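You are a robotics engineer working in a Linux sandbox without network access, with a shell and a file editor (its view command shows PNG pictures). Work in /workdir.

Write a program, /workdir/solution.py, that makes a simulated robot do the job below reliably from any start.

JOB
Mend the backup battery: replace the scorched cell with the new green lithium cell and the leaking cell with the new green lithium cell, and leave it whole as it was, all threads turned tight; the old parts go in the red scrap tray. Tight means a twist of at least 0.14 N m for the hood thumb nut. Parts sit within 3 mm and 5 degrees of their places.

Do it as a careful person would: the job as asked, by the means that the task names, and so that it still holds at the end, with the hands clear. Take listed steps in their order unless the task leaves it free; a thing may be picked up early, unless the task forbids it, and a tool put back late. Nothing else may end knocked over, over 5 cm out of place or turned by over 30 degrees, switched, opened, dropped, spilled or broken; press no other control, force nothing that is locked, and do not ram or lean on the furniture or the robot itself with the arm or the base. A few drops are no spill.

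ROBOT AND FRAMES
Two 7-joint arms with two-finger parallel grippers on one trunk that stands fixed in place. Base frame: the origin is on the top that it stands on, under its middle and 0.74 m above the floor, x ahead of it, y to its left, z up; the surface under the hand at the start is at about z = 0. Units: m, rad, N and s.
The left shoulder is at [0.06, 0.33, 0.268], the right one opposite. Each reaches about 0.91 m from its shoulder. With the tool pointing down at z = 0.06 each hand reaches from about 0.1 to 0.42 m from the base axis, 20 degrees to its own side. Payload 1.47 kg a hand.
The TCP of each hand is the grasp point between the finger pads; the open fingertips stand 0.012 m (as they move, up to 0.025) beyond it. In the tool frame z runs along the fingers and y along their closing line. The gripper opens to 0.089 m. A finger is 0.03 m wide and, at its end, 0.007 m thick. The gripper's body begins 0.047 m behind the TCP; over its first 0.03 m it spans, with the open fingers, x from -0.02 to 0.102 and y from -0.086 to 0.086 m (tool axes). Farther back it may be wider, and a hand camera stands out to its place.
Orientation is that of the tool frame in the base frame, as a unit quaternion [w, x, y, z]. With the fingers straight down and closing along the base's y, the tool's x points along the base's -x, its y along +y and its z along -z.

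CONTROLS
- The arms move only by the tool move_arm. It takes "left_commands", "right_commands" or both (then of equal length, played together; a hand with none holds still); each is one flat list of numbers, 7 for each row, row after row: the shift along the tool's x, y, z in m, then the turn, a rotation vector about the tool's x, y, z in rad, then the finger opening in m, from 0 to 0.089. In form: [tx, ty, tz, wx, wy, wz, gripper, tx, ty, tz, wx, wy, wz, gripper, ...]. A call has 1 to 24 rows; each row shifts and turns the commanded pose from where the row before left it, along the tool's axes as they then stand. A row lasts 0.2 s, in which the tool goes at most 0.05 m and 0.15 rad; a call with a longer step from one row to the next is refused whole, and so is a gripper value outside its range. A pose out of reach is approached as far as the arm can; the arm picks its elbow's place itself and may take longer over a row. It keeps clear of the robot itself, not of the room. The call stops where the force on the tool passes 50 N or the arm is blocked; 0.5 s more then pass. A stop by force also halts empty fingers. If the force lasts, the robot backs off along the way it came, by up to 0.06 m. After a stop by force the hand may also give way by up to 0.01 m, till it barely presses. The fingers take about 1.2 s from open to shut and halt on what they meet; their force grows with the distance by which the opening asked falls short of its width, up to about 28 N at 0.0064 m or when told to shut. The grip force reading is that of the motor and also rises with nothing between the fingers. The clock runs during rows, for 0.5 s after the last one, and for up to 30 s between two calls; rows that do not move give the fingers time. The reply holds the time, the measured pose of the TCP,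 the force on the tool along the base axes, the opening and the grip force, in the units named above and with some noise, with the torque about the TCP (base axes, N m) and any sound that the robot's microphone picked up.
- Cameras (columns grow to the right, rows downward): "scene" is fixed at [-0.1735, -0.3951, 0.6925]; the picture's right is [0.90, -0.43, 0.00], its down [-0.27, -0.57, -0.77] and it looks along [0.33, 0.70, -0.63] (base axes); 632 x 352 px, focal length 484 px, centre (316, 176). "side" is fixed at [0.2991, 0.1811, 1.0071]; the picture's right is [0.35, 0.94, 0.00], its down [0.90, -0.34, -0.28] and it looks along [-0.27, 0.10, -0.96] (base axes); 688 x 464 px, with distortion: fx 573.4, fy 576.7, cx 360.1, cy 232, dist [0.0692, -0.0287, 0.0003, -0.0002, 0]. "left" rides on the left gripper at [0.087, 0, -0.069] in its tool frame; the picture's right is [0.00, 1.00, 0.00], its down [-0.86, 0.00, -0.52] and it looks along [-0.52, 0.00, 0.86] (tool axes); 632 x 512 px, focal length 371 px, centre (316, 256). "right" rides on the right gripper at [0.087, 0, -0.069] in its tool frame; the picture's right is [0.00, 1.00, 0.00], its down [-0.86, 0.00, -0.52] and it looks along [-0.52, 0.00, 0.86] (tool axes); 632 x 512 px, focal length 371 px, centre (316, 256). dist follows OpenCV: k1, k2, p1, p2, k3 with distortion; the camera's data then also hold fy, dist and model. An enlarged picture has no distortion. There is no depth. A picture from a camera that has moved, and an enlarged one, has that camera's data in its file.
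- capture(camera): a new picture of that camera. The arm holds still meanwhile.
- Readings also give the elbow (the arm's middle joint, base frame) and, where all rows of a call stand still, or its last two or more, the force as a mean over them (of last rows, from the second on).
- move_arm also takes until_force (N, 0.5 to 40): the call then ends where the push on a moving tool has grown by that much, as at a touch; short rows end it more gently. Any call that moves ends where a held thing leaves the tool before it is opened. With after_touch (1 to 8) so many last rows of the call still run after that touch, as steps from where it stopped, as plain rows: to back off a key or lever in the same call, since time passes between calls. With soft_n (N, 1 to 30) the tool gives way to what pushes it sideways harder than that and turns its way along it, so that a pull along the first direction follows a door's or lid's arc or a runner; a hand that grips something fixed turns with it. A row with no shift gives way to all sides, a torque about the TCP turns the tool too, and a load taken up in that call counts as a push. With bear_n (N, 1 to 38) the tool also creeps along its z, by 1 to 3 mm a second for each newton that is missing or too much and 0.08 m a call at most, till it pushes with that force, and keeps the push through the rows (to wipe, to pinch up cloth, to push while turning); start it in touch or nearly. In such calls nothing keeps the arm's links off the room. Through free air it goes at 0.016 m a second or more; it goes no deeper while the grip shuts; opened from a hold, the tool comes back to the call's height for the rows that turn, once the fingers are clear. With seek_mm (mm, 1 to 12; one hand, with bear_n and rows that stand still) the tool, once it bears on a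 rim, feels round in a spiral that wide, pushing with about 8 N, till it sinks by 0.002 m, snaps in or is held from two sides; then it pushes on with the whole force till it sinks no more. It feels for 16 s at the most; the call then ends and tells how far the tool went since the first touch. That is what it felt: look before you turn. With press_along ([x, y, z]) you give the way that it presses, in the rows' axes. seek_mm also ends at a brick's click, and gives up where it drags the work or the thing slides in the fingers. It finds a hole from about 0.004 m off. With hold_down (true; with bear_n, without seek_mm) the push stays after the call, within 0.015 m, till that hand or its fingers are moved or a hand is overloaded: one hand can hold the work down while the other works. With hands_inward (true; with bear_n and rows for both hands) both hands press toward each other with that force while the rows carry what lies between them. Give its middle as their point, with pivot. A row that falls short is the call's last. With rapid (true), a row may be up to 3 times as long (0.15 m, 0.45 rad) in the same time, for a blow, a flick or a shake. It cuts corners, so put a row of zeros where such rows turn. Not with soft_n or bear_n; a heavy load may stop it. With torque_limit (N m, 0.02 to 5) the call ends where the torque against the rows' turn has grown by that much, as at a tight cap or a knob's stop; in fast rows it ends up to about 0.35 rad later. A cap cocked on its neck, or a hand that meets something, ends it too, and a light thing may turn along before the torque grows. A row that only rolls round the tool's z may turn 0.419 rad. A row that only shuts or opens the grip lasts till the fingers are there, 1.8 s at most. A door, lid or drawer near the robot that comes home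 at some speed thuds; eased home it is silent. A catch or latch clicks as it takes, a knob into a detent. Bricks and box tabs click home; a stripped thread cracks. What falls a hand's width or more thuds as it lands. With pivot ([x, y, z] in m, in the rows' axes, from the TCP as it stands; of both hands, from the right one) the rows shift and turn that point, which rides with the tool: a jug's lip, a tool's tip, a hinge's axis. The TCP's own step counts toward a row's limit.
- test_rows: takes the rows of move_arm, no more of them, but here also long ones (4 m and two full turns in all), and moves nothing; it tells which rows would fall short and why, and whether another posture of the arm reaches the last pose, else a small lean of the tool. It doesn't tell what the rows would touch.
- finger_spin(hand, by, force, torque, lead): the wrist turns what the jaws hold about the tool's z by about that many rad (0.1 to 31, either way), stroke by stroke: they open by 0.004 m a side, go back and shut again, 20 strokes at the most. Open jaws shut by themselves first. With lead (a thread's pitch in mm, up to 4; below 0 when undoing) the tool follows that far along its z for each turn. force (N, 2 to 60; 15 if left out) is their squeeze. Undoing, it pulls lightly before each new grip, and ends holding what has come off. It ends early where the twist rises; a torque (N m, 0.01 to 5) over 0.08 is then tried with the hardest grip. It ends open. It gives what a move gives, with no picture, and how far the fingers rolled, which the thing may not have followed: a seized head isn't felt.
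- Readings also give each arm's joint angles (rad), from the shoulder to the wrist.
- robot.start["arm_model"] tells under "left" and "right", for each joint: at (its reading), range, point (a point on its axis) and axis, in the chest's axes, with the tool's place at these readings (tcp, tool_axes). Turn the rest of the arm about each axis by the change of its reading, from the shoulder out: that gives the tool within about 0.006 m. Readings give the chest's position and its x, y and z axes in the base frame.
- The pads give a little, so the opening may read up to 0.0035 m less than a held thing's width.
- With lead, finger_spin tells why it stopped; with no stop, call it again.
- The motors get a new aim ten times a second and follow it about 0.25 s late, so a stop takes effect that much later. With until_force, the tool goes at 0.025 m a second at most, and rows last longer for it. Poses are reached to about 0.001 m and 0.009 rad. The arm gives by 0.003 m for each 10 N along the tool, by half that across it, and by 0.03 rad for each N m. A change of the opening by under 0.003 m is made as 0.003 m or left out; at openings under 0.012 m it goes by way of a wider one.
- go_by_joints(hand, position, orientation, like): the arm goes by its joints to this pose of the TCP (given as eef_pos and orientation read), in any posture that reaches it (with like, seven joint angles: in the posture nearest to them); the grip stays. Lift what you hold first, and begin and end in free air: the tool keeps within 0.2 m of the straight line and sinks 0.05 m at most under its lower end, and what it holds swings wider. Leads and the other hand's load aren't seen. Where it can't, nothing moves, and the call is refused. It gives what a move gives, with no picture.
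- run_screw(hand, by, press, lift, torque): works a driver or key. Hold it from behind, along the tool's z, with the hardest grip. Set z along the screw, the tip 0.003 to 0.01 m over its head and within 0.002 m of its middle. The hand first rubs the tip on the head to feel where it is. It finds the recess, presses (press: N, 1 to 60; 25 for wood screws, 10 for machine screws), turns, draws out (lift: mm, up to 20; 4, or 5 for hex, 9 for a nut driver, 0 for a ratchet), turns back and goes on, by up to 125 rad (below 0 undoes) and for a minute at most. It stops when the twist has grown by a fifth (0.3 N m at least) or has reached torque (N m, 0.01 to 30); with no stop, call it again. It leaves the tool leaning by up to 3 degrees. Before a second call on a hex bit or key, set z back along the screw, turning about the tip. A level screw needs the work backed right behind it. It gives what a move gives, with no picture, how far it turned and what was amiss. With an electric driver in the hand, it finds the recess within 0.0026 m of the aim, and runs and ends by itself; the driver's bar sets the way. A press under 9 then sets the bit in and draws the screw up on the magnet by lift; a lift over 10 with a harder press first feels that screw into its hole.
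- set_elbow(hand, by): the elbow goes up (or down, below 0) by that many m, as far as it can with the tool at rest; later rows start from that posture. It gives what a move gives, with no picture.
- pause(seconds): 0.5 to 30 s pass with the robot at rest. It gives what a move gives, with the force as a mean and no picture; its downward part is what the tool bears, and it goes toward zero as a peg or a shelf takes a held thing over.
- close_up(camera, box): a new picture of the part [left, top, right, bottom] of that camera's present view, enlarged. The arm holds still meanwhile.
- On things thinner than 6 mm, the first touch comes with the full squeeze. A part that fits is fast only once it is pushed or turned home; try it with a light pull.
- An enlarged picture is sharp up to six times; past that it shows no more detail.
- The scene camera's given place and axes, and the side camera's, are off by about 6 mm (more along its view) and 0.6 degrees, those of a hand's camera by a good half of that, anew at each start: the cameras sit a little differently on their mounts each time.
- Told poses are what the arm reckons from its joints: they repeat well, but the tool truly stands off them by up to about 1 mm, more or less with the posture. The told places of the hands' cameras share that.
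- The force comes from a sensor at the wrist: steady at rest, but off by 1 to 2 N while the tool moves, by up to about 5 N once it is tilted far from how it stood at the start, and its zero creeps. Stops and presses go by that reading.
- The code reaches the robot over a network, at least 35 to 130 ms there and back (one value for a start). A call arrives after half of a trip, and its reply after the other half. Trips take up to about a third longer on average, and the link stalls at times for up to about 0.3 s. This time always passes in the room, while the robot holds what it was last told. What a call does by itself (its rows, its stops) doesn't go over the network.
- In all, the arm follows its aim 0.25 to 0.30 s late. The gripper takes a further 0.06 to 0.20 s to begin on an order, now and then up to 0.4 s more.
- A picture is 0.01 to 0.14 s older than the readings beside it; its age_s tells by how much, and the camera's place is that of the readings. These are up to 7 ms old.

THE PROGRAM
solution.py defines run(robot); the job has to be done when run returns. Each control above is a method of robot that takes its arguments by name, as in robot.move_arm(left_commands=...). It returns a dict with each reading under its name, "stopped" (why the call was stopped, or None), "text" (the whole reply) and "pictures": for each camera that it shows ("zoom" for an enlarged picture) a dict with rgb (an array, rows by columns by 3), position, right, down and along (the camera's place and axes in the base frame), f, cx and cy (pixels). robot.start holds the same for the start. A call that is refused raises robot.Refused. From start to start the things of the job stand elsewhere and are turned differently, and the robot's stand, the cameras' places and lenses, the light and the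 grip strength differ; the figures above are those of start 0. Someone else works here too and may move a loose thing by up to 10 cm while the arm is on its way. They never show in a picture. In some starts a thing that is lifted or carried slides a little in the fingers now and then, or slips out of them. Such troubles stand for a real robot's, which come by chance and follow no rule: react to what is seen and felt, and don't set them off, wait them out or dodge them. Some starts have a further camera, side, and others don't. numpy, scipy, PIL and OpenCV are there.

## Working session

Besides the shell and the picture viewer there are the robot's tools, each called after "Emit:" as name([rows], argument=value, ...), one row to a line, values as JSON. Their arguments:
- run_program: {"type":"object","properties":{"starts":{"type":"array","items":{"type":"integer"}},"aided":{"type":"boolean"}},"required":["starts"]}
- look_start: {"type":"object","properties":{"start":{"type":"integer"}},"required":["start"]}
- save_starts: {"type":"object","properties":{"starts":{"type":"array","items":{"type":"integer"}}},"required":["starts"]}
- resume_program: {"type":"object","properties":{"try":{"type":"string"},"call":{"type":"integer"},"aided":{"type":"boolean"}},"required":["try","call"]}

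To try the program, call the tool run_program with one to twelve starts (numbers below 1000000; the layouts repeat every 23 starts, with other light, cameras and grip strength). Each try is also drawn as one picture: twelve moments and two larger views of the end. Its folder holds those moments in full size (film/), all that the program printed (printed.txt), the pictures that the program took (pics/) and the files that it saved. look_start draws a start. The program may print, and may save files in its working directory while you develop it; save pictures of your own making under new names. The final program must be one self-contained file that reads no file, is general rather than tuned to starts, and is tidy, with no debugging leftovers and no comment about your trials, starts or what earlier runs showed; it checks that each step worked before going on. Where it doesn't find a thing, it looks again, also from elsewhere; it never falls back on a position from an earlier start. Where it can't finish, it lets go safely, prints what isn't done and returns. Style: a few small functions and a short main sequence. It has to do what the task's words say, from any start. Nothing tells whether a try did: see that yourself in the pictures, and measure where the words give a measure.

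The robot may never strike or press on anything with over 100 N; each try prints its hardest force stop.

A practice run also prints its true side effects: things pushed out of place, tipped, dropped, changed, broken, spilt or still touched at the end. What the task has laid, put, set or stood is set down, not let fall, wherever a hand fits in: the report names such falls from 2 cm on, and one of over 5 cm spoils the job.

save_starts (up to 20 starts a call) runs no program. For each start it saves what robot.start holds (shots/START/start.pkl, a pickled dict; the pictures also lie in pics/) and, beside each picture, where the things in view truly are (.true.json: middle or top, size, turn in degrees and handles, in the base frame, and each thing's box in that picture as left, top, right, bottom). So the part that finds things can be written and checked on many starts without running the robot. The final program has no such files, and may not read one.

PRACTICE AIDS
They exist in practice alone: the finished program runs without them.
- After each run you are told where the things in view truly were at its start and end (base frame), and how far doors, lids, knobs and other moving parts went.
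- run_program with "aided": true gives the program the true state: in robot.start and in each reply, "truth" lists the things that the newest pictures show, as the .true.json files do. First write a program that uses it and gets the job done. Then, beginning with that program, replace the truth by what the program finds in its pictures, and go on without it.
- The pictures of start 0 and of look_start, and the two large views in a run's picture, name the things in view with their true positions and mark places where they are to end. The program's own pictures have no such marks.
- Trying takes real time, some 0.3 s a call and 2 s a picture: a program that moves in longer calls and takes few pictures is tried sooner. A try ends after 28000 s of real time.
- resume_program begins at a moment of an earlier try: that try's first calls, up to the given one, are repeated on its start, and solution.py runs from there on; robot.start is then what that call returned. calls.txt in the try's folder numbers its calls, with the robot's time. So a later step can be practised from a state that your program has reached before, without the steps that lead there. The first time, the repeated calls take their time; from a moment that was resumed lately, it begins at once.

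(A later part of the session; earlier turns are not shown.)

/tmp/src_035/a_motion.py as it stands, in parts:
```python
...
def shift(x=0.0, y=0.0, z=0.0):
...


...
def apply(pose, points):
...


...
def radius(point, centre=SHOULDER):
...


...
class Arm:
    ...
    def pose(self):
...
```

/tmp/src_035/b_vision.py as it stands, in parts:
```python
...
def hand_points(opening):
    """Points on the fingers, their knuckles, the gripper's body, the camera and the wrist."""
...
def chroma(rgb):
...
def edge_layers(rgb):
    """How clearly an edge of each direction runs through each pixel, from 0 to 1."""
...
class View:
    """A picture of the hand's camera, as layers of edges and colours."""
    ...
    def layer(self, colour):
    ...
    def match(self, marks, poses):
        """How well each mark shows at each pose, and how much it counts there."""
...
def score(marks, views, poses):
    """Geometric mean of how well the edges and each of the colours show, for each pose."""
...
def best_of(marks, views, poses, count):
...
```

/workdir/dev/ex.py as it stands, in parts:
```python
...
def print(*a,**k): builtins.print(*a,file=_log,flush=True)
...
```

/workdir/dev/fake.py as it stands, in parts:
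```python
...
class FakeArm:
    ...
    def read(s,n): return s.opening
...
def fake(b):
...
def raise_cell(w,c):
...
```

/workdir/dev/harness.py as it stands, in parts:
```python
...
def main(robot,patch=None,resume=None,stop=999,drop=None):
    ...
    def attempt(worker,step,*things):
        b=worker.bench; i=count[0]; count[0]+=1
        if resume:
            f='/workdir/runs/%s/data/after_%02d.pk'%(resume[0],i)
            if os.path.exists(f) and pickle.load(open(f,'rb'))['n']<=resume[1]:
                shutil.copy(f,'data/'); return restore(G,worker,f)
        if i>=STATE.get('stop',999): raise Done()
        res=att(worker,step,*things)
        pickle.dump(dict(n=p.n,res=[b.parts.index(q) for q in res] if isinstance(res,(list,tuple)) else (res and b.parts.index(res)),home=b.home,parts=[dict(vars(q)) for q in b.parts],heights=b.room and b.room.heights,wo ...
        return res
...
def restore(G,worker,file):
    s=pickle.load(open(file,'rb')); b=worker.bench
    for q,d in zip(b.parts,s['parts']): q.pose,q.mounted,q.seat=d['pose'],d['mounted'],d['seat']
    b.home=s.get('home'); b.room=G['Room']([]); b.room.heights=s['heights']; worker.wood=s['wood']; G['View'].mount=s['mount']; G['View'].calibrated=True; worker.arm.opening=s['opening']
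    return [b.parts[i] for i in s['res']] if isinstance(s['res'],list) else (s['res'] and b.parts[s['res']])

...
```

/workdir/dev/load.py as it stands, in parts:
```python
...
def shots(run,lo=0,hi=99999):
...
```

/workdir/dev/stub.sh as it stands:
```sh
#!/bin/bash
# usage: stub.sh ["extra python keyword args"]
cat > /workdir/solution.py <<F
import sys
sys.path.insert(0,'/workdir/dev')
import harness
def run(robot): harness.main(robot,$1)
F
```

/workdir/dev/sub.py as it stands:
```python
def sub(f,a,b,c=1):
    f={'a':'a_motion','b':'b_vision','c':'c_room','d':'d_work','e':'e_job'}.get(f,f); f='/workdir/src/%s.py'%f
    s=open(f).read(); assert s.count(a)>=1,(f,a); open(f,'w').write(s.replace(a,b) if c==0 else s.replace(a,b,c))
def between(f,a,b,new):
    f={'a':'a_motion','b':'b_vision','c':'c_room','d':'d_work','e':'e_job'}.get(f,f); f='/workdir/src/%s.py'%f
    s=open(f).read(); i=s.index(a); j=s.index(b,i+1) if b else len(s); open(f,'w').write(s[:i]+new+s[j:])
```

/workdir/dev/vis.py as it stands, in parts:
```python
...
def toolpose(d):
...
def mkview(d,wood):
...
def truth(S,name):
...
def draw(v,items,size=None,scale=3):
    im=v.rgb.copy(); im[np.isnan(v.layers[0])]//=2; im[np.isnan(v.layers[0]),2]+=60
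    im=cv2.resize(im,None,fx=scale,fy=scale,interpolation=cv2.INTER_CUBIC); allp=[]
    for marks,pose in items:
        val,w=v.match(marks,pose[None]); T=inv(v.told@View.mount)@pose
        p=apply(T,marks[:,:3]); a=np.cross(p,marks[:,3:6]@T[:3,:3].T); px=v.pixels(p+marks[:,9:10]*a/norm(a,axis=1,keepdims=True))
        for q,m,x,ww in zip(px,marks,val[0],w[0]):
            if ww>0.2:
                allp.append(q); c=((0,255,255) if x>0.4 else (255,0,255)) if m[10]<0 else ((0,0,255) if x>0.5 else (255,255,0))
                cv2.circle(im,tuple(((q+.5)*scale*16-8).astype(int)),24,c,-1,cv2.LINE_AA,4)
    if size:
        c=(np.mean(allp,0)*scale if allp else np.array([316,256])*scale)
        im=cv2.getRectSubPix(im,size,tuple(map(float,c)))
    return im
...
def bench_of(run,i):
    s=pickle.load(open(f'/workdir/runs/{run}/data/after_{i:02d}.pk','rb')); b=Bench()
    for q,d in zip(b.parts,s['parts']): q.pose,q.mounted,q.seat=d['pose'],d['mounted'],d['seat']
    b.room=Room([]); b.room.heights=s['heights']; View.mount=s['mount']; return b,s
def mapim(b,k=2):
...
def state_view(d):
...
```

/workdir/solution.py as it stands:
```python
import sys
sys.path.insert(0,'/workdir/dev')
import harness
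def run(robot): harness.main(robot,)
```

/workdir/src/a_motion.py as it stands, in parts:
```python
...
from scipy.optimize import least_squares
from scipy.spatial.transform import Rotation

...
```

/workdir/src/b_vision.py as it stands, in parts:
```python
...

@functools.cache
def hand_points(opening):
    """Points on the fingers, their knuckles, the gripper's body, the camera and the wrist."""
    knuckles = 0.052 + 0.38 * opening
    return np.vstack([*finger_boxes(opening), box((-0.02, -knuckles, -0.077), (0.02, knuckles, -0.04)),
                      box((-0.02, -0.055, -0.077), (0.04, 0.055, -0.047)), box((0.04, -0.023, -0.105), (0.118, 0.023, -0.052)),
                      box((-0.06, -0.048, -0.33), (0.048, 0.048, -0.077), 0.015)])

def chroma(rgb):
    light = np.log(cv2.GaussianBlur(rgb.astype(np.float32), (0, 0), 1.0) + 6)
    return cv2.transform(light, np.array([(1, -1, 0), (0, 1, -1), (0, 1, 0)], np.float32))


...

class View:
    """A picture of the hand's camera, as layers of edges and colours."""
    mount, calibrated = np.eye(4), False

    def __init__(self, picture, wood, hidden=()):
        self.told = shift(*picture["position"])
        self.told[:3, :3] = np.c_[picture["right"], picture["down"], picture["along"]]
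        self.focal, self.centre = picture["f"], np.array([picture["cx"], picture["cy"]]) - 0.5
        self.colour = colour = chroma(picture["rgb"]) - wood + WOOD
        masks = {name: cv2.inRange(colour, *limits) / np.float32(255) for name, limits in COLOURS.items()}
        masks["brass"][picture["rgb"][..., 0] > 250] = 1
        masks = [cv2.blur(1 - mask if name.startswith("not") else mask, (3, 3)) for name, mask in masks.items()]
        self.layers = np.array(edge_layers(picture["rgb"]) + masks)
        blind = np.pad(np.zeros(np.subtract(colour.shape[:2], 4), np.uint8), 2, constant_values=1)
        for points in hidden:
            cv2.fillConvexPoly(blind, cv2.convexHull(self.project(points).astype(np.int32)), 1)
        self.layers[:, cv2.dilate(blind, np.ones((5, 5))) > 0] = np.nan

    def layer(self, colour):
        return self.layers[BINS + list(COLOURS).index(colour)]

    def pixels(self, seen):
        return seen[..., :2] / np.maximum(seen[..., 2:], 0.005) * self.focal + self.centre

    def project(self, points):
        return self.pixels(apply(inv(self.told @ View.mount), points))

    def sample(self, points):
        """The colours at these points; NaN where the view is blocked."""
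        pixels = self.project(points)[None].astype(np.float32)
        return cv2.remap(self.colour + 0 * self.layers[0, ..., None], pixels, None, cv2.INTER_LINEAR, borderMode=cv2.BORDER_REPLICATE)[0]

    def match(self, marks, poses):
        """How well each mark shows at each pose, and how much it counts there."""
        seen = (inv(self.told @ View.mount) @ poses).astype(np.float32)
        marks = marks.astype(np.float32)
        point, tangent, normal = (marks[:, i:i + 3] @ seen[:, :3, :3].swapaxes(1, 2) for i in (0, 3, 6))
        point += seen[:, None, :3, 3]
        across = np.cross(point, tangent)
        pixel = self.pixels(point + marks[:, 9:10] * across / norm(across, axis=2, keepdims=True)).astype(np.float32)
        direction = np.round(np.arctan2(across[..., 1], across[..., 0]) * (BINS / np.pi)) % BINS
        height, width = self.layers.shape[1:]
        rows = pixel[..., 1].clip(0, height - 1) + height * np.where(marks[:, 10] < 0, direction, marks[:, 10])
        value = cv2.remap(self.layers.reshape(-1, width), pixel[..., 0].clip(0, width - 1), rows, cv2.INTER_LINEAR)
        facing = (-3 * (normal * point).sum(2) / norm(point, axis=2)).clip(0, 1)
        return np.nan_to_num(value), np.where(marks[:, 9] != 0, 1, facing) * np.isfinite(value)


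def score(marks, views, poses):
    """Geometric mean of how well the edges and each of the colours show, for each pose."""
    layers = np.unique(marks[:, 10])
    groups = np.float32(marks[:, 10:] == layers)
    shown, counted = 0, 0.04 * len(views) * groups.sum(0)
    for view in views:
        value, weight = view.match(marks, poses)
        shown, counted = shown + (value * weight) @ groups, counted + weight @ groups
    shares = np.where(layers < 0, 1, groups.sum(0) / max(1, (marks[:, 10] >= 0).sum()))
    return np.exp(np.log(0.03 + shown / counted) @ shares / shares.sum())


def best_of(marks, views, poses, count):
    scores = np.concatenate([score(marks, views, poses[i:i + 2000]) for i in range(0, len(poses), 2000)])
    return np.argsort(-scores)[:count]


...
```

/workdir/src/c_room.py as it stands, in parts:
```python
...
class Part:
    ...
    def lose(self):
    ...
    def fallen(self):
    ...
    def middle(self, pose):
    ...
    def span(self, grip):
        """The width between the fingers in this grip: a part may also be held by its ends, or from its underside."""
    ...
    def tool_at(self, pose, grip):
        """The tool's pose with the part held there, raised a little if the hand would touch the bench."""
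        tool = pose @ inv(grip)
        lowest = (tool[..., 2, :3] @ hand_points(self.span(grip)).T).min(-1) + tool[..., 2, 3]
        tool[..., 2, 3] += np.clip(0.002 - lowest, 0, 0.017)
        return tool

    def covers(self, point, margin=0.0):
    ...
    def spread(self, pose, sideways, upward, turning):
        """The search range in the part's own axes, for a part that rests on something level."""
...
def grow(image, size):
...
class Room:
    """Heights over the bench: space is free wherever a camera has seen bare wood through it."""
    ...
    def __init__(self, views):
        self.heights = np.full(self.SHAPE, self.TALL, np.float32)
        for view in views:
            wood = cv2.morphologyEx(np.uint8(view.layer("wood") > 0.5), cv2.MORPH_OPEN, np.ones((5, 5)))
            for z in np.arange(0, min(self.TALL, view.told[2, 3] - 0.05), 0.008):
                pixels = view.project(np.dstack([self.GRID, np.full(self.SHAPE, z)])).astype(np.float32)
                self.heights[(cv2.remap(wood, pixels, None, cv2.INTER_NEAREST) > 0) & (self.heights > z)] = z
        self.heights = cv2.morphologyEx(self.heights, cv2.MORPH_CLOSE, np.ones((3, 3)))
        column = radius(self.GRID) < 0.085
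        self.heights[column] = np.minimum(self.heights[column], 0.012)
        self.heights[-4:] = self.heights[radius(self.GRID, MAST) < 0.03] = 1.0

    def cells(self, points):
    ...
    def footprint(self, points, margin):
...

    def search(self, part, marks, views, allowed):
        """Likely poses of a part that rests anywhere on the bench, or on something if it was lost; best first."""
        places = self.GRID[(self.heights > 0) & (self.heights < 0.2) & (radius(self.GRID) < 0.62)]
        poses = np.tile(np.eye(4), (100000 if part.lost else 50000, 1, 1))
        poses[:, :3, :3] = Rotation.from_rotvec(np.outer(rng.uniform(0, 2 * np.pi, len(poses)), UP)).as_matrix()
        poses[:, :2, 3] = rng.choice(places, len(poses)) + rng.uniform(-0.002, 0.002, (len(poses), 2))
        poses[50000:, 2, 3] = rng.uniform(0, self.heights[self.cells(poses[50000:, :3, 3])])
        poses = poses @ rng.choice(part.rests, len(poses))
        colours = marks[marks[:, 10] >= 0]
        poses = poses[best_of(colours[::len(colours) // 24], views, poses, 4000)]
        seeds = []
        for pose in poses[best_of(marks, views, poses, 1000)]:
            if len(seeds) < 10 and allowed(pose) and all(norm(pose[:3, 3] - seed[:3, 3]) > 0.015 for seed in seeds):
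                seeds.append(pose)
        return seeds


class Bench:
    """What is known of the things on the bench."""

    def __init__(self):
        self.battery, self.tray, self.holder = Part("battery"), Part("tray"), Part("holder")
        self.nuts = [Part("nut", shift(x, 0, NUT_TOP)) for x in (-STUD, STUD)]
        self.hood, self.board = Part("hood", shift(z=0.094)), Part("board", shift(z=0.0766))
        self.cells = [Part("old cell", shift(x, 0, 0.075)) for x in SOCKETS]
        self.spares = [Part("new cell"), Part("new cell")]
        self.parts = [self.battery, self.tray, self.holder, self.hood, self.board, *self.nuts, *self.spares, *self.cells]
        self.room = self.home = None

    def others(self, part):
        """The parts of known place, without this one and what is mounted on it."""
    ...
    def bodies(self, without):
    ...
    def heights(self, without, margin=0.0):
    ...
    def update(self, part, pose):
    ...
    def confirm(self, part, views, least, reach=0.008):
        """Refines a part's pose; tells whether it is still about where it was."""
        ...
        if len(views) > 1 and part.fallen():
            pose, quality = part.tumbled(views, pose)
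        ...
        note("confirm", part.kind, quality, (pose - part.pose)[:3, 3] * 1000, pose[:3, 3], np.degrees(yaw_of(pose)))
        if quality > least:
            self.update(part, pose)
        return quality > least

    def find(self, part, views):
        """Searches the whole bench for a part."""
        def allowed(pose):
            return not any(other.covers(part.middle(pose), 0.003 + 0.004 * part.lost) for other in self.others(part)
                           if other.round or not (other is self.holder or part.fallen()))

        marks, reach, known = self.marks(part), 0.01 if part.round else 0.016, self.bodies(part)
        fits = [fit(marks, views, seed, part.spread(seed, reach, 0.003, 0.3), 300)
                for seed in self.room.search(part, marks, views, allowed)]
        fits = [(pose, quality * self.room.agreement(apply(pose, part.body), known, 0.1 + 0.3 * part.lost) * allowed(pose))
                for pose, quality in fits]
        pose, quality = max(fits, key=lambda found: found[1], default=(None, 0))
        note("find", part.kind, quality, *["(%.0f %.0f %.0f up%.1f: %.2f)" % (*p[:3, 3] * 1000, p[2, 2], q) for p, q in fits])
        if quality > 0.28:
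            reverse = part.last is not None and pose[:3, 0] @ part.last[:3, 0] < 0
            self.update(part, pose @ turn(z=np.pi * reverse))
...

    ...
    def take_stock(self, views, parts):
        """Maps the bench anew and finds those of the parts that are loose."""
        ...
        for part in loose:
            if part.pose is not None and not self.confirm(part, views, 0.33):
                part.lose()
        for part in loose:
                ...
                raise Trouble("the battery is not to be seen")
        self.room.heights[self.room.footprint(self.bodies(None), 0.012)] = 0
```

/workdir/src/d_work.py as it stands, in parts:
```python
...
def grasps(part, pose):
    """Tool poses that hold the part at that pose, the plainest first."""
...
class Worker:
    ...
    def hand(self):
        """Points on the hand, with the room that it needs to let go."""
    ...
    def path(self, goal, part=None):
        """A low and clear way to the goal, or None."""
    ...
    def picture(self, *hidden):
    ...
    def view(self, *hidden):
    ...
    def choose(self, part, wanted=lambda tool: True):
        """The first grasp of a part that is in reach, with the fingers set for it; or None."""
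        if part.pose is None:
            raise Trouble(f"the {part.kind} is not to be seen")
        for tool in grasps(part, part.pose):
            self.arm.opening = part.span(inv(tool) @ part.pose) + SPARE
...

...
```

View /workdir/runs/035_start111/film.png

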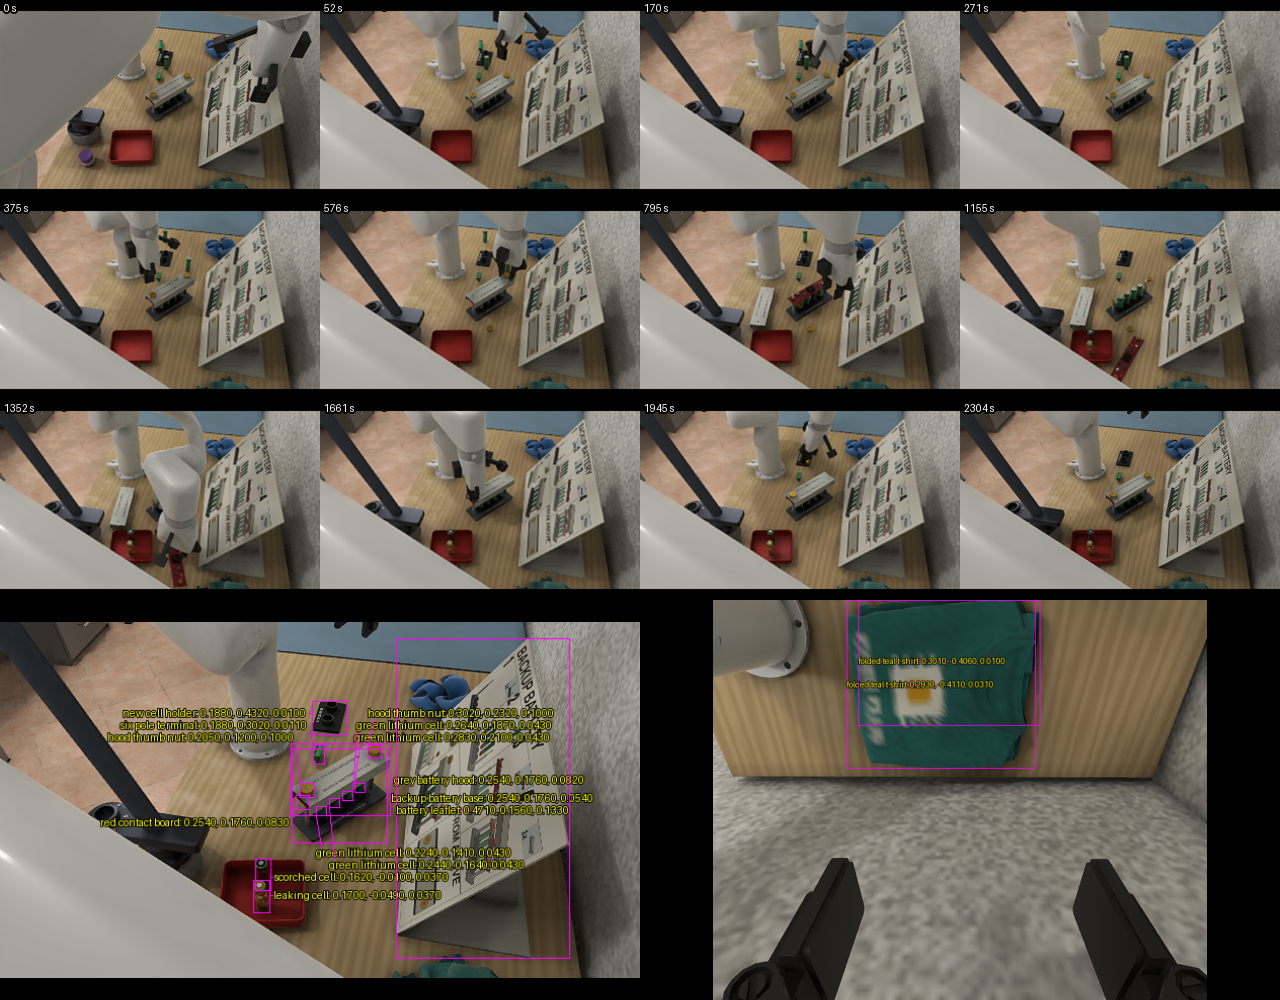

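```bash
cd /workdir && awk '/mount nut 1/{f=1} f' runs/035_start111/log.txt | grep -v -E '^#' | grep -v -E "in seat|confirm (batt|tray|hold|old)|arrived|tests failed" | cut -c1-130 | head -70; python3 - <<'E'
import re,glob,numpy as np,collections
D=collections.defaultdict(list)
for f in glob.glob('/workdir/runs/0[23][0-9]*/log.txt'):
    if int(f.split('/')[-2][:3])<27: continue
    for l in open(f):
        m=re.match(r'confirm (.*?) (\d\.\d+) \[(.*?)\] \[(.*?)\]',l)
        if m:
            d=np.array(m[3].split(),float); p=np.array(m[4].split(),float)
            loose=p[2]<0.072
            D[m[1],loose,np.hypot(*d[:2])>3].append(float(m[2]))
for k in sorted(D): print(k,len(D[k]),np.percentile(D[k],[0,5,25,50,95]).round(2))
E
```

```text
===== mount nut 1 @1095
find nut 0.601 (306 316 13 up1.0: 0.60) (306 316 3 up-1.0: 0.51) (306 316 3 up-1.0: 0.51) (204 118 114 up0.0: 0.35) (201 123 92 up
   tumbled? 0.601 [0.00 0.00 1.00] 0.481
   tumbled? 0.603 [0.01 -0.04 1.00] 0.325
   tumbled? 0.513 [0.00 -0.00 -1.00] 4.232
   tumbled? 0.516 [-0.01 0.03 -1.00] 4.028
confirm nut 0.601 [0.0444 -0.0129 0.0254] [0.3064 0.3161 0.0135] 32.037
   tumbled? 0.685 [0.00 0.00 1.00] -0.006
   tumbled? 0.696 [-0.01 0.00 1.00] -0.042
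   tumbled? 0.542 [0.00 -0.00 -1.00] 0.087
   tumbled? 0.547 [-0.00 0.02 -1.00] -0.158
confirm nut 0.685 [0.1681 -0.1221 -0.4871] [0.3066 0.3160 0.0130] 32.037
   between 0.771
   tumbled? 0.692 [0.00 0.00 1.00] -0.138
   tumbled? 0.703 [-0.00 0.01 1.00] -0.225
   tumbled? 0.540 [0.00 -0.00 -1.00] -0.088
   tumbled? 0.543 [0.04 -0.07 -1.00] -0.944
confirm nut 0.692 [0.0314 0.0599 -0.1323] [0.3066 0.3160 0.0129] 32.037
TROUBLE the nut has left the fingers 
===== mount nut 2 @1161
find nut 0.438 (208 393 12 up-1.0: 0.42) (209 391 22 up1.0: 0.44) (208 392 3 up-1.0: 0.37) (205 119 106 up-1.0: 0.00) (203 399 20 
   tumbled? 0.438 [0.00 0.00 1.00] 8.533
   tumbled? 0.486 [0.51 -0.42 0.76] 3.966
   tumbled? 0.464 [-0.51 0.42 -0.76] 4.519
   tumbled? 0.465 [-0.51 0.41 -0.75] 4.611
confirm nut 0.486 [-0.09 0.13 -3.84] [0.2087 0.3913 0.0179] -15.355
   tumbled? 0.397 [0.51 -0.42 0.76] 4.079
   tumbled? 0.610 [0.81 -0.59 -0.00] 5.179
   tumbled? 0.567 [-0.81 0.59 0.01] 5.186
   tumbled? 0.567 [-0.81 0.59 0.01] 5.173
confirm nut 0.610 [3.67 -1.69 -1.83] [0.2124 0.3896 0.0161] -36.521
   between 0.668
   tumbled? 0.616 [0.81 -0.59 0.00] 5.327
   tumbled? 0.616 [0.81 -0.59 -0.00] 5.333
   tumbled? 0.546 [-0.80 0.60 0.01] 5.338
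   tumbled? 0.547 [-0.80 0.60 0.01] 5.322
confirm nut 0.616 [0.0589 -0.0607 0.1621] [0.2124 0.3896 0.0162] -36.044
   grip nut 0.606 0.606 [0.6881 -0.1741 -0.4443]
   grip nut 0.630 0.631 [1.39 0.16 -1.03]
   lower True -2.055
confirm nut 0.516 [3.71 -7.11 0.50] [0.2968 0.3624 0.0115] 126.743
   tumbled? 0.428 [-0.64 0.77 0.00] -1.829
   tumbled? 0.749 [0.00 0.01 1.00] -0.304
   tumbled? 0.584 [-0.00 -0.01 -1.00] -0.264
   tumbled? 0.587 [0.01 -0.01 -1.00] -0.313
confirm nut 0.749 [6.67 -10.39 1.24] [0.3034 0.3520 0.0127] 133.145
   between 0.774
   tumbled? 0.744 [0.00 0.01 1.00] -0.207
   tumbled? 0.745 [0.01 0.01 1.00] -0.188
   tumbled? 0.570 [-0.00 -0.01 -1.00] -0.149
   tumbled? 0.572 [0.01 -0.01 -1.00] -0.300
confirm nut 0.744 [-0.0041 -0.0712 0.0968] [0.3034 0.3520 0.0128] 133.145
   grip nut 0.789 0.789 [0.93 -0.06 -1.08]
   grip nut 0.788 0.788 [0.77 -0.05 -0.74]
   lower True -0.264
confirm nut 0.770 [0.2759 0.1362 0.4991] [0.3087 0.3520 0.0135] 43.434
   tumbled? 0.739 [0.00 0.00 1.00] -0.043
   tumbled? 0.740 [0.01 0.01 1.00] -0.136
   tumbled? 0.574 [0.00 -0.00 -1.00] -0.013
   tumbled? 0.577 [-0.01 0.03 -1.00] -0.330
confirm nut 0.739 [-0.3912 0.0243 -0.5424] [0.3083 0.3520 0.0130] 43.434
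   between 0.779
   tumbled? 0.740 [0.00 0.00 1.00] -0.060
   tumbled? 0.743 [0.01 0.01 1.00] -0.137
   tumbled? 0.566 [0.00 -0.00 -1.00] 0.011
   tumbled? 0.570 [-0.01 -0.08 -1.00] -0.846
confirm nut 0.740 [-0.0070 0.0176 -0.0169] [0.3083 0.3521 0.0129] 43.434
   grip nut 0.748 0.756 [-0.06 -0.83 -0.17]
   lower True -0.604
confirm nut 0.738 [0.0256 -0.0370 -0.1428] [0.3015 0.2317 0.1117] 49.302
('battery', np.True_, np.False_) 751 [0.23 0.41 0.51 0.55 0.65]
('battery', np.True_, np.True_) 41 [0.07 0.1  0.2  0.53 0.58]
('board', np.False_, np.False_) 45 [0.48 0.52 0.6  0.7  0.77]
('board', np.True_, np.False_) 75 [0.56 0.58 0.65 0.69 0.8 ]
('board', np.True_, np.True_) 5 [0.18 0.2  0.31 0.34 0.42]
('holder', np.True_, np.False_) 154 [0.54 0.59 0.64 0.68 0.74]
('hood', np.False_, np.False_) 54 [0.56 0.57 0.71 0.73 0.77]
('hood', np.False_, np.True_) 2 [0.56 0.56 0.56 0.56 0.56]
('hood', np.True_, np.False_) 127 [0.35 0.75 0.8  0.83 0.86]
('hood', np.True_, np.True_) 12 [0.16 0.17 0.17 0.18 0.75]
('new cell', np.False_, np.False_) 41 [0.54 0.61 0.63 0.64 0.66]
('new cell', np.True_, np.False_) 398 [0.26 0.44 0.49 0.51 0.71]
('new cell', np.True_, np.True_) 14 [0.06 0.07 0.15 0.4  0.67]
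('nut', np.False_, np.False_) 175 [0.51 0.57 0.68 0.71 0.77]
('nut', np.True_, np.False_) 309 [0.46 0.54 0.64 0.71 0.8 ]
('nut', np.True_, np.True_) 13 [0.06 0.07 0.44 0.59 0.76]
('old cell', np.False_, np.False_) 43 [0.6  0.61 0.63 0.64 0.68]
('old cell', np.True_, np.False_) 160 [0.4  0.43 0.56 0.69 0.75]
('tray', np.True_, np.False_) 240 [0.69 0.71 0.76 0.79 0.86]
```

```bash
cd /workdir && PYTHONPATH=dev python3 - <<'E'
from sub import *
between('b','class View:','def score(','''class View:
    """A picture of the hand's camera, as layers of edges and colours; these are 0 only where the view is blocked."""
    mount, calibrated, FULL = np.eye(4), False, 180

    def __init__(self, picture, wood, hidden=()):
        self.told = shift(*picture["position"])
        self.told[:3, :3] = np.c_[picture["right"], picture["down"], picture["along"]]
        self.focal, self.centre = picture["f"], np.array([picture["cx"], picture["cy"]]) - 0.5
        self.rgb, self.cast = picture["rgb"], wood - WOOD
        colour = chroma(self.rgb) - self.cast
        masks = {name: cv2.inRange(colour, *limits) / np.float32(255) for name, limits in COLOURS.items()}
        masks["brass"][self.rgb[..., 0] > 250] = 1
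        masks = [cv2.blur(1 - mask if name.startswith("not") else mask, (3, 3)) for name, mask in masks.items()]
        self.layers = np.array([np.uint8(1.5 + View.FULL * layer) for layer in edge_layers(self.rgb) + masks])
        blind = np.pad(np.zeros(np.subtract(colour.shape[:2], 4), np.uint8), 2, constant_values=1)
        for points in hidden:
            cv2.fillConvexPoly(blind, cv2.convexHull(self.project(points).astype(np.int32)), 1)
        self.layers[:, cv2.dilate(blind, np.ones((5, 5))) > 0] = 0

    def shows(self, colour):
        return np.uint8(self.layers[BINS + list(COLOURS).index(colour)] > View.FULL / 2)

    def pixels(self, seen):
        return seen[..., :2] / np.maximum(seen[..., 2:], 0.005) * self.focal + self.centre

    def project(self, points):
        return self.pixels(apply(inv(self.told @ View.mount), points))

    def sample(self, points):
        """The colours at these points; NaN where the view is blocked."""
        colour = np.where(self.layers[0, ..., None], chroma(self.rgb) - self.cast, np.nan)
        return cv2.remap(colour, np.float32(self.project(points)[None]), None, cv2.INTER_LINEAR, borderMode=cv2.BORDER_REPLICATE)[0]

    def match(self, marks, poses):
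        """How well each mark shows at each pose, and how much it counts there."""
        seen = (inv(self.told @ View.mount) @ poses).astype(np.float32)
        marks = marks.astype(np.float32)
        point, tangent, normal = (marks[:, i:i + 3] @ seen[:, :3, :3].swapaxes(1, 2) for i in (0, 3, 6))
        point += seen[:, None, :3, 3]
        across = np.cross(point, tangent)
        pixel = self.pixels(point + marks[:, 9:10] * across / norm(across, axis=2, keepdims=True)).astype(np.float32)
        direction = np.round(np.arctan2(across[..., 1], across[..., 0]) * (BINS / np.pi)) % BINS
        height, width = self.layers.shape[1:]
        rows = pixel[..., 1].clip(0, height - 1) + height * np.where(marks[:, 10] < 0, direction, marks[:, 10])
        value = cv2.remap(self.layers.reshape(-1, width), pixel[..., 0].clip(0, width - 1), rows, cv2.INTER_LINEAR)
        facing = (-3 * (normal * point).sum(2) / norm(point, axis=2)).clip(0, 1)
        return (np.float32(value) - 1) / View.FULL, np.where(marks[:, 9] != 0, 1, facing) * (value > 0)


''')
sub('b','poses[i:i + 2000]) for i in range(0, len(poses), 2000)','poses[i:i + 400]) for i in range(0, len(poses), 400)')
sub('c','np.uint8(view.layer("wood") > 0.5)','view.shows("wood")')
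sub('c','''        lowest = (tool[..., 2, :3] @ hand_points(self.span(grip)).T).min(-1) + tool[..., 2, 3]''','''        hand = hand_points(self.span(grip))
        lowest = (tool[..., 2, :3] @ hand[ConvexHull(hand).vertices].T).min(-1) + tool[..., 2, 3]''')
sub('a','from scipy.spatial.transform','from scipy.spatial import ConvexHull\nfrom scipy.spatial.transform')
sub('c','''        if quality > least:
            self.update(part, pose)
        return quality > least
''','''        if not part.round and not part.mounted and radius(pose[:3, 3], part.pose[:2, 3]) > 0.003:
            least += 0.17
        if quality > least:
            self.update(part, pose)
        return quality > least
''')
E
sed -i 's/im\[np.isnan(v.layers\[0\])\]\/\/=2; im\[np.isnan(v.layers\[0\]),2\]+=60/im[v.layers[0]==0]\/\/=2; im[v.layers[0]==0,2]+=60/' dev/vis.py
sed -i "s/        res=att(worker,step,\*things)/        res=att(worker,step,*things); import resource; log('rss',resource.getrusage(resource.RUSAGE_SELF).ru_maxrss\/\/1024,'cpu %.0f'%time.process_time())/" dev/harness.py
cd dev && cat > /tmp/t2.py <<'E'
import sys; sys.path.insert(0,'/workdir/dev')
from fake import *
import resource
rss=lambda:resource.getrusage(resource.RUSAGE_SELF).ru_maxrss//1024
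print(rss())
S=shots('035_start111',0,80)[:16]; b0,s=bench_of('035_start111',0); print(rss())
vs=[mkview(d,s['wood']) for d in S]; print(rss())
b=Bench(); t=time.process_time(); b.take_stock(vs,b.parts); print(rss(),time.process_time()-t)
print([np.round((p.pose-q.pose)[:3,3]*1000,1) for p,q in zip(b.parts,b0.parts)][:3])
w=fake(b); t=time.process_time(); g=grasps(b.spares[0],b.spares[0].pose); g=grasps(b.spares[1],b.spares[1].pose); print(len(g),time.process_time()-t)
for c in b.spares: raise_cell(w,c)
print(rss())
print(vs[0].sample(np.array([[0.2,0.4,0],[5,5,0]])))
E
python3 /tmp/t2.py | cut -c1-170
```

```text
100
129
259
find battery 0.5623 (253 174 0 up1.0: 0.56) (254 173 0 up1.0: 0.48) (253 174 0 up1.0: 0.56) (374 229 -0 up1.0: 0.10) (249 177 -0 up1.0: 0.38) (371 253 -0 up1.0: 0.11) (37
confirm battery 0.563 [-0.0048  0.0108 -0.0055] [0.2526 0.1743 0.    ] 49.67
find tray 0.594 (166 -30 27 up1.0: 0.59) (166 -30 27 up1.0: 0.59) (176 -29 28 up1.0: 0.38) (165 -39 23 up1.0: 0.45) (166 -30 27 up1.0: 0.59) (185 -26 27 up1.0: 0.40) (150
confirm tray 0.6909 [-0.054   0.0074  0.0018] [ 0.1656 -0.03    0.0271] -78.25
find holder 0.493 (189 432 20 up1.0: 0.49) (188 432 20 up1.0: 0.49) (189 424 23 up1.0: 0.39) (188 459 19 up1.0: 0.25) (169 453 17 up1.0: 0.19) (189 432 20 up1.0: 0.49) (2
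confirm holder 0.541 [-0.0443  0.0188 -0.0117] [0.1886 0.432  0.0203] 89.78
find new cell 0.5612 (206 369 65 up1.0: 0.56) (149 546 9 up0.0: 0.48) (289 -181 8 up0.0: 0.19) (159 482 8 up0.0: 0.40) (274 -187 7 up0.0: 0.22) (274 -180 8 up0.0: 0.23) (
confirm new cell 0.5612 [0. 0. 0.] [0.2057 0.3693 0.0651] 152.47
find new cell 0.4819 (274 -180 8 up0.0: 0.23) (185 -181 7 up0.0: 0.23) (289 -181 8 up0.0: 0.19) (149 546 9 up0.0: 0.48) (289 -175 10 up0.0: 0.17) (274 -192 11 up0.0: 0.15
polarity 0.3051 0.2527
confirm new cell 0.4819 [0. 0. 0.] [0.1486 0.5462 0.0091] 99.45
259 179.16676244299998
[array([-0.1, -0. , -0.4]), array([-0. , -0.1,  0.2]), array([0.1, 0.1, 0.2])]
160 0.6033068710000009
     grasp p(0.209 0.369 0.068) r0.15 tilt 15 w0.23 [-0.5 -0.7  0.4  3.1  0.2  1.  -0.3]
     put   p(0.299 0.378 0.068) r0.24 tilt 15 w0.32 up [-0.7 -0.3  0.5  2.8  0.2  0.9  0. ]
      3.0s 64
     grasp p(0.154 0.516 0.029) r0.21 tilt 7 w0.24 [-1.3 -0.4  0.2  3.1  0.2  0.6  0.4]
     put   p(0.118 0.544 0.029) r0.22 tilt 7 w0.24 lying [-1.2 -0.3 -0.1  3.1 -0.3  0.5 -0.8]
      3.0s 70
     grasp p(0.135 0.547 0.029) r0.23 tilt -55 w0.41 [-2.6 -0.8  2.   2.5  0.2  1.1  2.3]
     put   p(0.171 0.559 0.051) r0.25 tilt 35 w0.38 up [-1.4  0.   0.5  2.6 -0.4  1.  -0.3]
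      2.2s 74
259
[[ 0.02317359  0.01908476 -1.5359361 ]
 [        nan         nan         nan]]
```

```bash
cd /workdir/dev && cat > /tmp/t3.py <<'E'
import sys; sys.path.insert(0,'/workdir/dev')
from fake import *
import cProfile,pstats
note=lambda *a:0
import vis; vis.note=note
S=shots('035_start111',0,80)[:16]; b0,s=bench_of('035_start111',0)
vs=[mkview(d,s['wood']) for d in S]
b=Bench(); t=time.process_time(); w=time.time()
cProfile.run('b.take_stock(vs,b.parts[:2])','/tmp/p.prof'); print(time.process_time()-t,time.time()-w)
pstats.Stats('/tmp/p.prof').sort_stats('tottime').print_stats(9)
E
python3 /tmp/t3.py | grep -v '^$' | cut -c1-150; env | grep -i thread; python3 -c "import cv2;print(cv2.__version__,cv2.getNumThreads())"
```

```text
105.468654128 92.99813413619995
Thu Dec 24 19:52:34 2026    /tmp/p.prof
         2371362 function calls in 92.993 seconds
   Ordered by: internal time
   List reduced from 171 to 9 due to restriction <9>
   ncalls  tottime  percall  cumtime  percall filename:lineno(function)
    14528   23.201    0.002   87.070    0.006 <string>:328(match)
    52645   21.304    0.000   21.304    0.000 {method 'reduce' of 'numpy.ufunc' objects}
    15064   10.030    0.001   10.030    0.001 <string>:317(pixels)
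    58112    7.628    0.000    7.719    0.000 <string>:332(<genexpr>)
    15064    5.740    0.000    5.740    0.000 {remap}
    91896    2.924    0.000    2.924    0.000 {method 'astype' of 'numpy.ndarray' objects}
4.12.0 2
```

```bash
cd /workdir && PYTHONPATH=dev python3 - <<'E'
from sub import *
between('b','    def match(self, marks, poses):','def score(','''    def match(self, marks, poses):
        """How well each mark shows at each pose, and how much it counts there."""
        seen, marks = np.float32(inv(self.told @ View.mount) @ poses)[:, :3].swapaxes(0, 1), np.float32(marks.T)
        point, tangent, normal = (seen[..., :3] @ marks[i:i + 3] for i in (0, 3, 6))
        point += seen[..., 3:]
        across = point[[1, 2, 0]] * tangent[[2, 0, 1]] - point[[2, 0, 1]] * tangent[[1, 2, 0]]
        height, width = self.layers.shape[1:]
        column, row = self.pixels(*point + across * (marks[9] / norm(across, axis=0)))
        direction = np.int32(np.arctan2(across[1], across[0]) * (BINS / np.pi) + BINS + 0.5) % BINS
        row = row.clip(0, height - 1) + height * np.where(marks[10] < 0, np.float32(direction), marks[10])
        value = cv2.remap(self.layers.reshape(-1, width), column.clip(0, width - 1), row, cv2.INTER_LINEAR)
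        facing = (-3 * (normal * point).sum(0) / norm(point, axis=0)).clip(np.float32(marks[9] != 0), 1)
        return (np.float32(value) - 1) / View.FULL, facing * (value > 0)


''')
between('b','    def pixels(self, seen):','    def sample','''    def pixels(self, x, y, z):
        scale = self.focal / np.maximum(z, 0.005)
        return x * scale + self.centre[0], y * scale + self.centre[1]

    def project(self, points):
        return np.stack(self.pixels(*np.moveaxis(apply(inv(self.told @ View.mount), points), -1, 0)), -1)

''')
sub('b','self.focal, self.centre = picture["f"], np.array([picture["cx"], picture["cy"]]) - 0.5','self.focal, self.centre = float(picture["f"]), np.float32([picture["cx"], picture["cy"]]) - 0.5')
sub('b','poses[i:i + 400]) for i in range(0, len(poses), 400)','poses[i:i + 200]) for i in range(0, len(poses), 200)')
sub('c','''        hand = hand_points(self.span(grip))
        lowest = (tool[..., 2, :3] @ hand[ConvexHull(hand).vertices].T).min(-1) + tool[..., 2, 3]''','''        lowest = (tool[..., 2, :3] @ hand_corners(self.span(grip)).T).min(-1) + tool[..., 2, 3]''')
sub('b','''def chroma(rgb):''','''@functools.cache
def hand_corners(opening):
    return hand_points(opening)[ConvexHull(hand_points(opening)).vertices]


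def chroma(rgb):''')
E
sed -i 's/px=v.pixels(p+marks\[:,9:10\]\*a\/norm(a,axis=1,keepdims=True))/px=np.stack(v.pixels(*(p+marks[:,9:10]*a\/norm(a,axis=1,keepdims=True)).T),-1)/' dev/vis.py
cd dev; python3 /tmp/t3.py | grep -v '^$' | cut -c1-150
```

```text
31.708524046999997 34.25344705581665
Thu Dec 24 19:53:41 2026    /tmp/p.prof
         1309451 function calls in 34.252 seconds
   Ordered by: internal time
   List reduced from 170 to 9 due to restriction <9>
   ncalls  tottime  percall  cumtime  percall filename:lineno(function)
    18784   15.133    0.001   30.386    0.002 <string>:334(match)
    19320    5.034    0.000    5.034    0.000 {remap}
    75136    2.024    0.000    2.024    0.000 <string>:337(<genexpr>)
    66633    1.838    0.000    1.838    0.000 {method 'reduce' of 'numpy.ufunc' objects}
    19320    1.548    0.000    1.548    0.000 <string>:322(pixels)
     1174    1.115    0.001   31.677    0.027 <string>:349(score)
```

```bash
cd /workdir && PYTHONPATH=dev python3 - <<'E'
from sub import *
between('c','    def search(self, part, marks, views, allowed):','class Bench:','''    def search(self, part, marks, views, region, allowed):
        """Likely poses of a part that rests on the bench in that region, or on something if it was lost; best first."""
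        places = self.GRID[region & (self.heights > 0) & (self.heights < 0.2) & (radius(self.GRID) < 0.62)]
        poses = np.tile(np.eye(4), (100000 if part.lost else 50000, 1, 1))
        poses[:, :3, :3] = Rotation.from_rotvec(np.outer(rng.uniform(0, 2 * np.pi, len(poses)), UP)).as_matrix()
        poses[:, :2, 3] = rng.choice(places, len(poses)) + rng.uniform(-0.002, 0.002, (len(poses), 2))
        poses[50000:, 2, 3] = rng.uniform(0, self.heights[self.cells(poses[50000:, :3, 3])])
        poses = poses @ rng.choice(part.rests, len(poses))
        colours = marks[marks[:, 10] >= 0]
        poses = poses[best_of(colours[::len(colours) // 24], views, poses, 4000)]
        seeds = []
        for pose in poses[best_of(marks, views, poses, 1000)]:
            if len(seeds) < 10 and allowed(pose) and all(norm(pose[:3, 3] - seed[:3, 3]) > 0.015 for seed in seeds):
                seeds.append(pose)
        return seeds


''')
between('c','        marks, reach, known = self.marks(part), 0.01 if part.round else 0.016','        fits = [(pose, quality * self.room','''        marks, reach, known = self.marks(part), 0.01 if part.round else 0.016, self.bodies(part)
        leaning = np.array([0, 0, 0.008, 0.3, 0.2, 0]) * (part.fallen() and not part.round)
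        fits = [fit(marks, views, seed, np.maximum(part.spread(seed, reach, 0.003, 0.3), leaning), 300)
                for seed in self.room.search(part, marks, views, self.open if part.lost else True, allowed)]
''')
sub('c','        self.room = self.home = None\n','        self.room = self.home = None\n        self.open = np.zeros(Room.SHAPE, bool)\n')
sub('c','''        self.room.heights[self.room.footprint(self.bodies(None), 0.012)] = 0''','''        self.room.heights[self.room.footprint(self.bodies(None), 0.012)] = 0
        self.open |= grow(np.uint8(self.room.heights == 0), 3) > 0''')
sub('c','not self.confirm(part, views, 0.33):\n                part.lose()','not self.confirm(part, views, 0.42 if part.fallen() else 0.33):\n                part.lose()')
E
grep -n -E "=====|INJECT|^find" runs/034_start36/log.txt | cut -c1-140 | tail -22
```

```text
62:===== stand up early new cell 0 @62
64:===== take off nut 0 @64
174:INJECT nut drop (0.4, 0.12, 0, 0)
181:===== take off nut 1 @183
215:find nut 0.568 (367 -1 0 up-1.0: 0.57) (367 -1 15 up1.0: 0.46) (367 3 8 up0.0: 0.40) (362 -2 8 up0.0: 0.38) (369 0 8 up0.0: 0.39) (222 2
301:===== take off nut 0 @296
413:===== take off hood 0 @409
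431:INJECT hood beside (0.066, 0.11, 0)
438:===== take off hood 1 @432
480:find hood 0.296 (440 56 -3 up-1.0: 0.20) (442 59 26 up1.0: 0.21) (403 92 8 up-1.0: 0.21) (411 59 -3 up-1.0: 0.30) (417 333 19 up-1.0: 0.
487:===== take off hood 2 @469
533:find hood 0.309 (456 116 95 up1.0: 0.17) (410 58 -2 up-1.0: 0.29) (454 151 77 up-1.0: 0.17) (441 81 1 up-1.0: 0.18) (460 70 59 up-1.0: 0
540:===== take off hood 3 @505
588:find hood 0.291 (461 82 59 up-1.0: 0.19) (441 61 20 up1.0: 0.21) (441 61 -3 up-1.0: 0.21) (411 57 -3 up-1.0: 0.29) (451 324 90 up-1.0: 0
595:===== take off hood 4 @543
643:find hood 0.293 (419 325 2 up-1.0: 0.28) (433 322 -3 up-1.0: 0.27) (415 86 44 up-1.0: 0.27) (443 59 24 up1.0: 0.21) (414 303 20 up-1.0: 
650:===== take off hood 5 @581
698:find hood 0.308 (453 118 102 up1.0: 0.16) (440 61 -2 up-1.0: 0.21) (411 74 2 up-1.0: 0.31) (411 59 -3 up-1.0: 0.30) (417 70 41 up-1.0: 0
705:===== take off hood 6 @619
753:find hood 0.304 (411 63 -3 up-1.0: 0.30) (434 52 17 up-1.0: 0.23) (442 61 -3 up-1.0: 0.21) (431 313 20 up1.0: 0.26) (441 61 -1 up-1.0: 0
760:===== take off hood 7 @657
807:find hood 0.299 (434 52 17 up-1.0: 0.24) (448 112 77 up-1.0: 0.17) (411 59 -3 up-1.0: 0.29) (448 71 75 up-1.0: 0.21) (441 61 -2 up-1.0: 
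```

```bash
cd /workdir && PYTHONPATH=dev python3 - <<'E'
from sub import *
sub('c','''    def find(self, part, views):
        """Searches the whole bench for a part."""''','''    def find(self, part, views, region, least):
        """Searches that region of the bench for a part."""''')
sub('c','self.open if part.lost else True, allowed)','region, allowed)')
sub('c','        if quality > 0.28:\n            reverse','        if quality > least:\n            reverse')
sub('c','''            if part.pose is None:
                self.find(part, views)
''','''            for region, least in ((self.open, 0.28), (True, 0.36)) if part.lost else ((True, 0.28),):
                if part.pose is None:
                    self.find(part, views, region, least)
''')
E
python3 - <<'E'
import re
s=open('/workdir/dev/harness.py').read()
s=s.replace("b.room.heights=s['heights']; worker.wood","b.room.heights=s['heights']; b.open=G['grow'](np.uint8(s['heights']==0),3)>0; worker.wood")
open('/workdir/dev/harness.py','w').write(s)
s=open('/workdir/dev/vis.py').read()
s=s.replace("b.room.heights=s['heights']; View.mount","b.room.heights=s['heights']; b.open=grow(np.uint8(s['heights']==0),3)>0; View.mount")
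open('/workdir/dev/vis.py','w').write(s)
E
cat > /tmp/t1.py <<'E'
import sys; sys.path.insert(0,'/workdir/dev')
from fake import *
for run,lo,hi,name in (('034_start36',469,505,'hood'),('030_start5',215,480,'nut'),('030_start17',894,935,'board'),('035_start111',1161,1200,'nut'),('034_start36',183,230,'nut')):
    S=shots(run,lo,hi); tag=S[0]['tag']; S=[d for d in S if toolpose(d)[2,3]>0.3][:10]; vs=[state_view(x)[0] for x in S]; v,b=state_view(S[-1]); b.open=bench_of(run,0)[0].open
    if name=='hood': b.hood.pose=None
    for p in b.parts:
        if p.pose is None: p.lost=True; print('missing',p.kind)
    t=time.time(); b.take_stock(vs,[p for p in b.parts if p.pose is None]); print(len(S),time.time()-t)
    print([ (t['name'],t['centre']) for t in truth(S,name)])
E
cd dev; python3 /tmp/t1.py | grep -v "tumbled\|in seat" | cut -c1-230
```

```text
missing hood
find hood 0.5668 (231 151 27 up1.0: 0.57) (413 306 10 up-1.0: 0.25) (405 72 -8 up-1.0: 0.30) (417 63 6 up-0.9: 0.31) (413 306 14 up-1.0: 0.25) (409 237 -5 up-1.0: 0.25) (412 58 22 up-1.0: 0.28) (418 323 -4 up-1.0: 0.31) (411 75 23
confirm hood 0.6345 [-0.0288  0.008  -0.0445] [0.2313 0.151  0.0275] 123.4
10 11.222591161727905
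[('grey battery hood', [0.233, 0.152, 0.016]), ('hood thumb nut', [0.296, 0.292, 0.007]), ('hood thumb nut', [0.201, 0.593, 0.007])]
missing nut
find nut 0.4741 (190 4 16 up1.0: 0.47) (191 5 24 up1.0: 0.38) (190 4 3 up-1.0: 0.47) (145 142 111 up0.0: 0.00) (191 3 16 up0.0: 0.46) (181 7 10 up0.0: 0.44) (190 4 3 up-1.0: 0.44) (191 7 15 up0.0: 0.45) (186 5 28 up0.0: 0.29) (140
confirm nut 0.6027 [-0.0777  0.2823 -0.054 ] [0.1896 0.0047 0.0159] -96.36
10 9.977558612823486
[('hood thumb nut', [0.14, 0.141, 0.1]), ('hood thumb nut', [0.187, 0.004, 0.012])]
missing board
find board 0.4961 (284 550 14 up-1.0: 0.50) (285 550 14 up-1.0: 0.48) (284 549 14 up-1.0: 0.50) (335 581 14 up-1.0: 0.24) (168 -56 1 up1.0: 0.30) (165 -18 19 up-1.0: 0.28) (169 -20 7 up1.0: 0.28) (170 -51 7 up1.0: 0.30) (282 553 1
confirm board 0.6198 [0. 0. 0.] [0.2843 0.5496 0.0142] 32.02
10 13.95334768295288
[('red contact board', [0.286, 0.55, 0.008])]
missing nut
find nut 0.4561 (209 391 22 up1.0: 0.41) (204 397 14 up0.0: 0.42) (208 392 3 up-1.0: 0.39) (205 119 107 up-1.0: 0.00) (204 391 14 up0.0: 0.38) (206 392 3 up-1.0: 0.37) (211 393 14 up0.0: 0.46) (213 384 34 up0.0: 0.22) (207 402 1 u
confirm nut 0.5089 [ 1.6  -3.43  2.96] [0.2121 0.3893 0.0168] -33.97
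10 8.40029239654541
[('hood thumb nut', [0.207, 0.393, 0.016]), ('hood thumb nut', [0.205, 0.119, 0.1])]
missing nut
find nut 0.5696 (367 -1 -0 up-1.0: 0.57) (367 -1 13 up1.0: 0.53) (227 240 96 up1.0: 0.00) (366 -4 8 up0.0: 0.40) (365 2 24 up1.0: 0.32) (362 4 8 up0.0: 0.36) (228 241 106 up-1.0: 0.00) (372 2 25 up0.0: 0.27) (225 240 113 up0.0: 0.
confirm nut 0.6223 [0.0053 0.0225 0.0696] [ 0.3668 -0.0009  0.    ] -133.2
10 9.672078371047974
[('hood thumb nut', [0.228, 0.24, 0.1]), ('hood thumb nut', [0.367, -0.002, 0.007])]
```

```bash
cd /workdir && PYTHONPATH=dev python3 - <<'E'
from sub import *
sub('c','''            return not any(other.covers(part.middle(pose), 0.003 + 0.004 * part.lost) for other in self.others(part)
                           if other.round or not (other is self.holder or part.fallen()))
''','''            solid = [other for other in self.others(part) if other.round or not (other is self.holder or part.fallen())]
            return (region[self.room.cells(apply(pose, part.body))].mean() > 0.85
                    and not any(other.covers(part.middle(pose), 0.003 + 0.004 * part.lost) for other in solid))
''')
sub('c','''            for region, least in ((self.open, 0.28), (True, 0.36)) if part.lost else ((True, 0.28),):''','''            for region, least in [(self.open, 0.28)] * part.lost + [(np.ones_like(self.open), 0.28 + 0.08 * part.lost)]:''')
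E
cd dev; python3 /tmp/t1.py | grep  "^find" | cut -c1-230; cd ..; dev/stub.sh
```

```text
find hood 0.5668 (231 151 27 up1.0: 0.57) (242 153 49 up-1.0: 0.37) (235 136 22 up-1.0: 0.34) (237 141 32 up-1.0: 0.34) (221 156 22 up-1.0: 0.34) (226 164 39 up-1.0: 0.31) (233 138 23 up-1.0: 0.35)
find nut 0.5204 (190 4 16 up1.0: 0.52) (191 5 24 up1.0: 0.36) (190 4 3 up-1.0: 0.47) (183 2 11 up0.0: 0.46) (181 7 11 up0.0: 0.44) (129 148 90 up0.0: 0.00) (190 5 23 up1.0: 0.39) (145 141 118 up1.0: 0.00) (194 5 37 up0.0: 0.12) (1
find board 0.4426 (284 550 16 up1.0: 0.44) (259 534 14 up-1.0: 0.33) (169 -56 1 up1.0: 0.30) (109 -83 2 up1.0: 0.27) (234 518 14 up-1.0: 0.22) (285 549 11 up1.0: 0.37) (164 -11 16 up-1.0: 0.28) (172 -55 7 up-1.0: 0.28) (105 5 20 u
find nut 0.483 (205 395 17 up0.0: 0.48) (208 391 5 up-1.0: 0.38) (210 390 26 up1.0: 0.37) (207 397 16 up0.0: 0.42) (209 118 111 up0.0: 0.00) (207 399 3 up-1.0: 0.35) (199 398 14 up0.0: 0.40) (206 395 1 up-1.0: 0.37) (210 393 30 up
find nut 0.5667 (367 -1 0 up-1.0: 0.57) (367 -1 13 up1.0: 0.53) (227 241 107 up-1.0: 0.00) (366 -3 8 up0.0: 0.40) (365 3 25 up1.0: 0.30) (368 3 8 up0.0: 0.40) (362 -2 8 up0.0: 0.38) (364 2 26 up0.0: 0.25) (372 2 20 up0.0: 0.29) (2
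```

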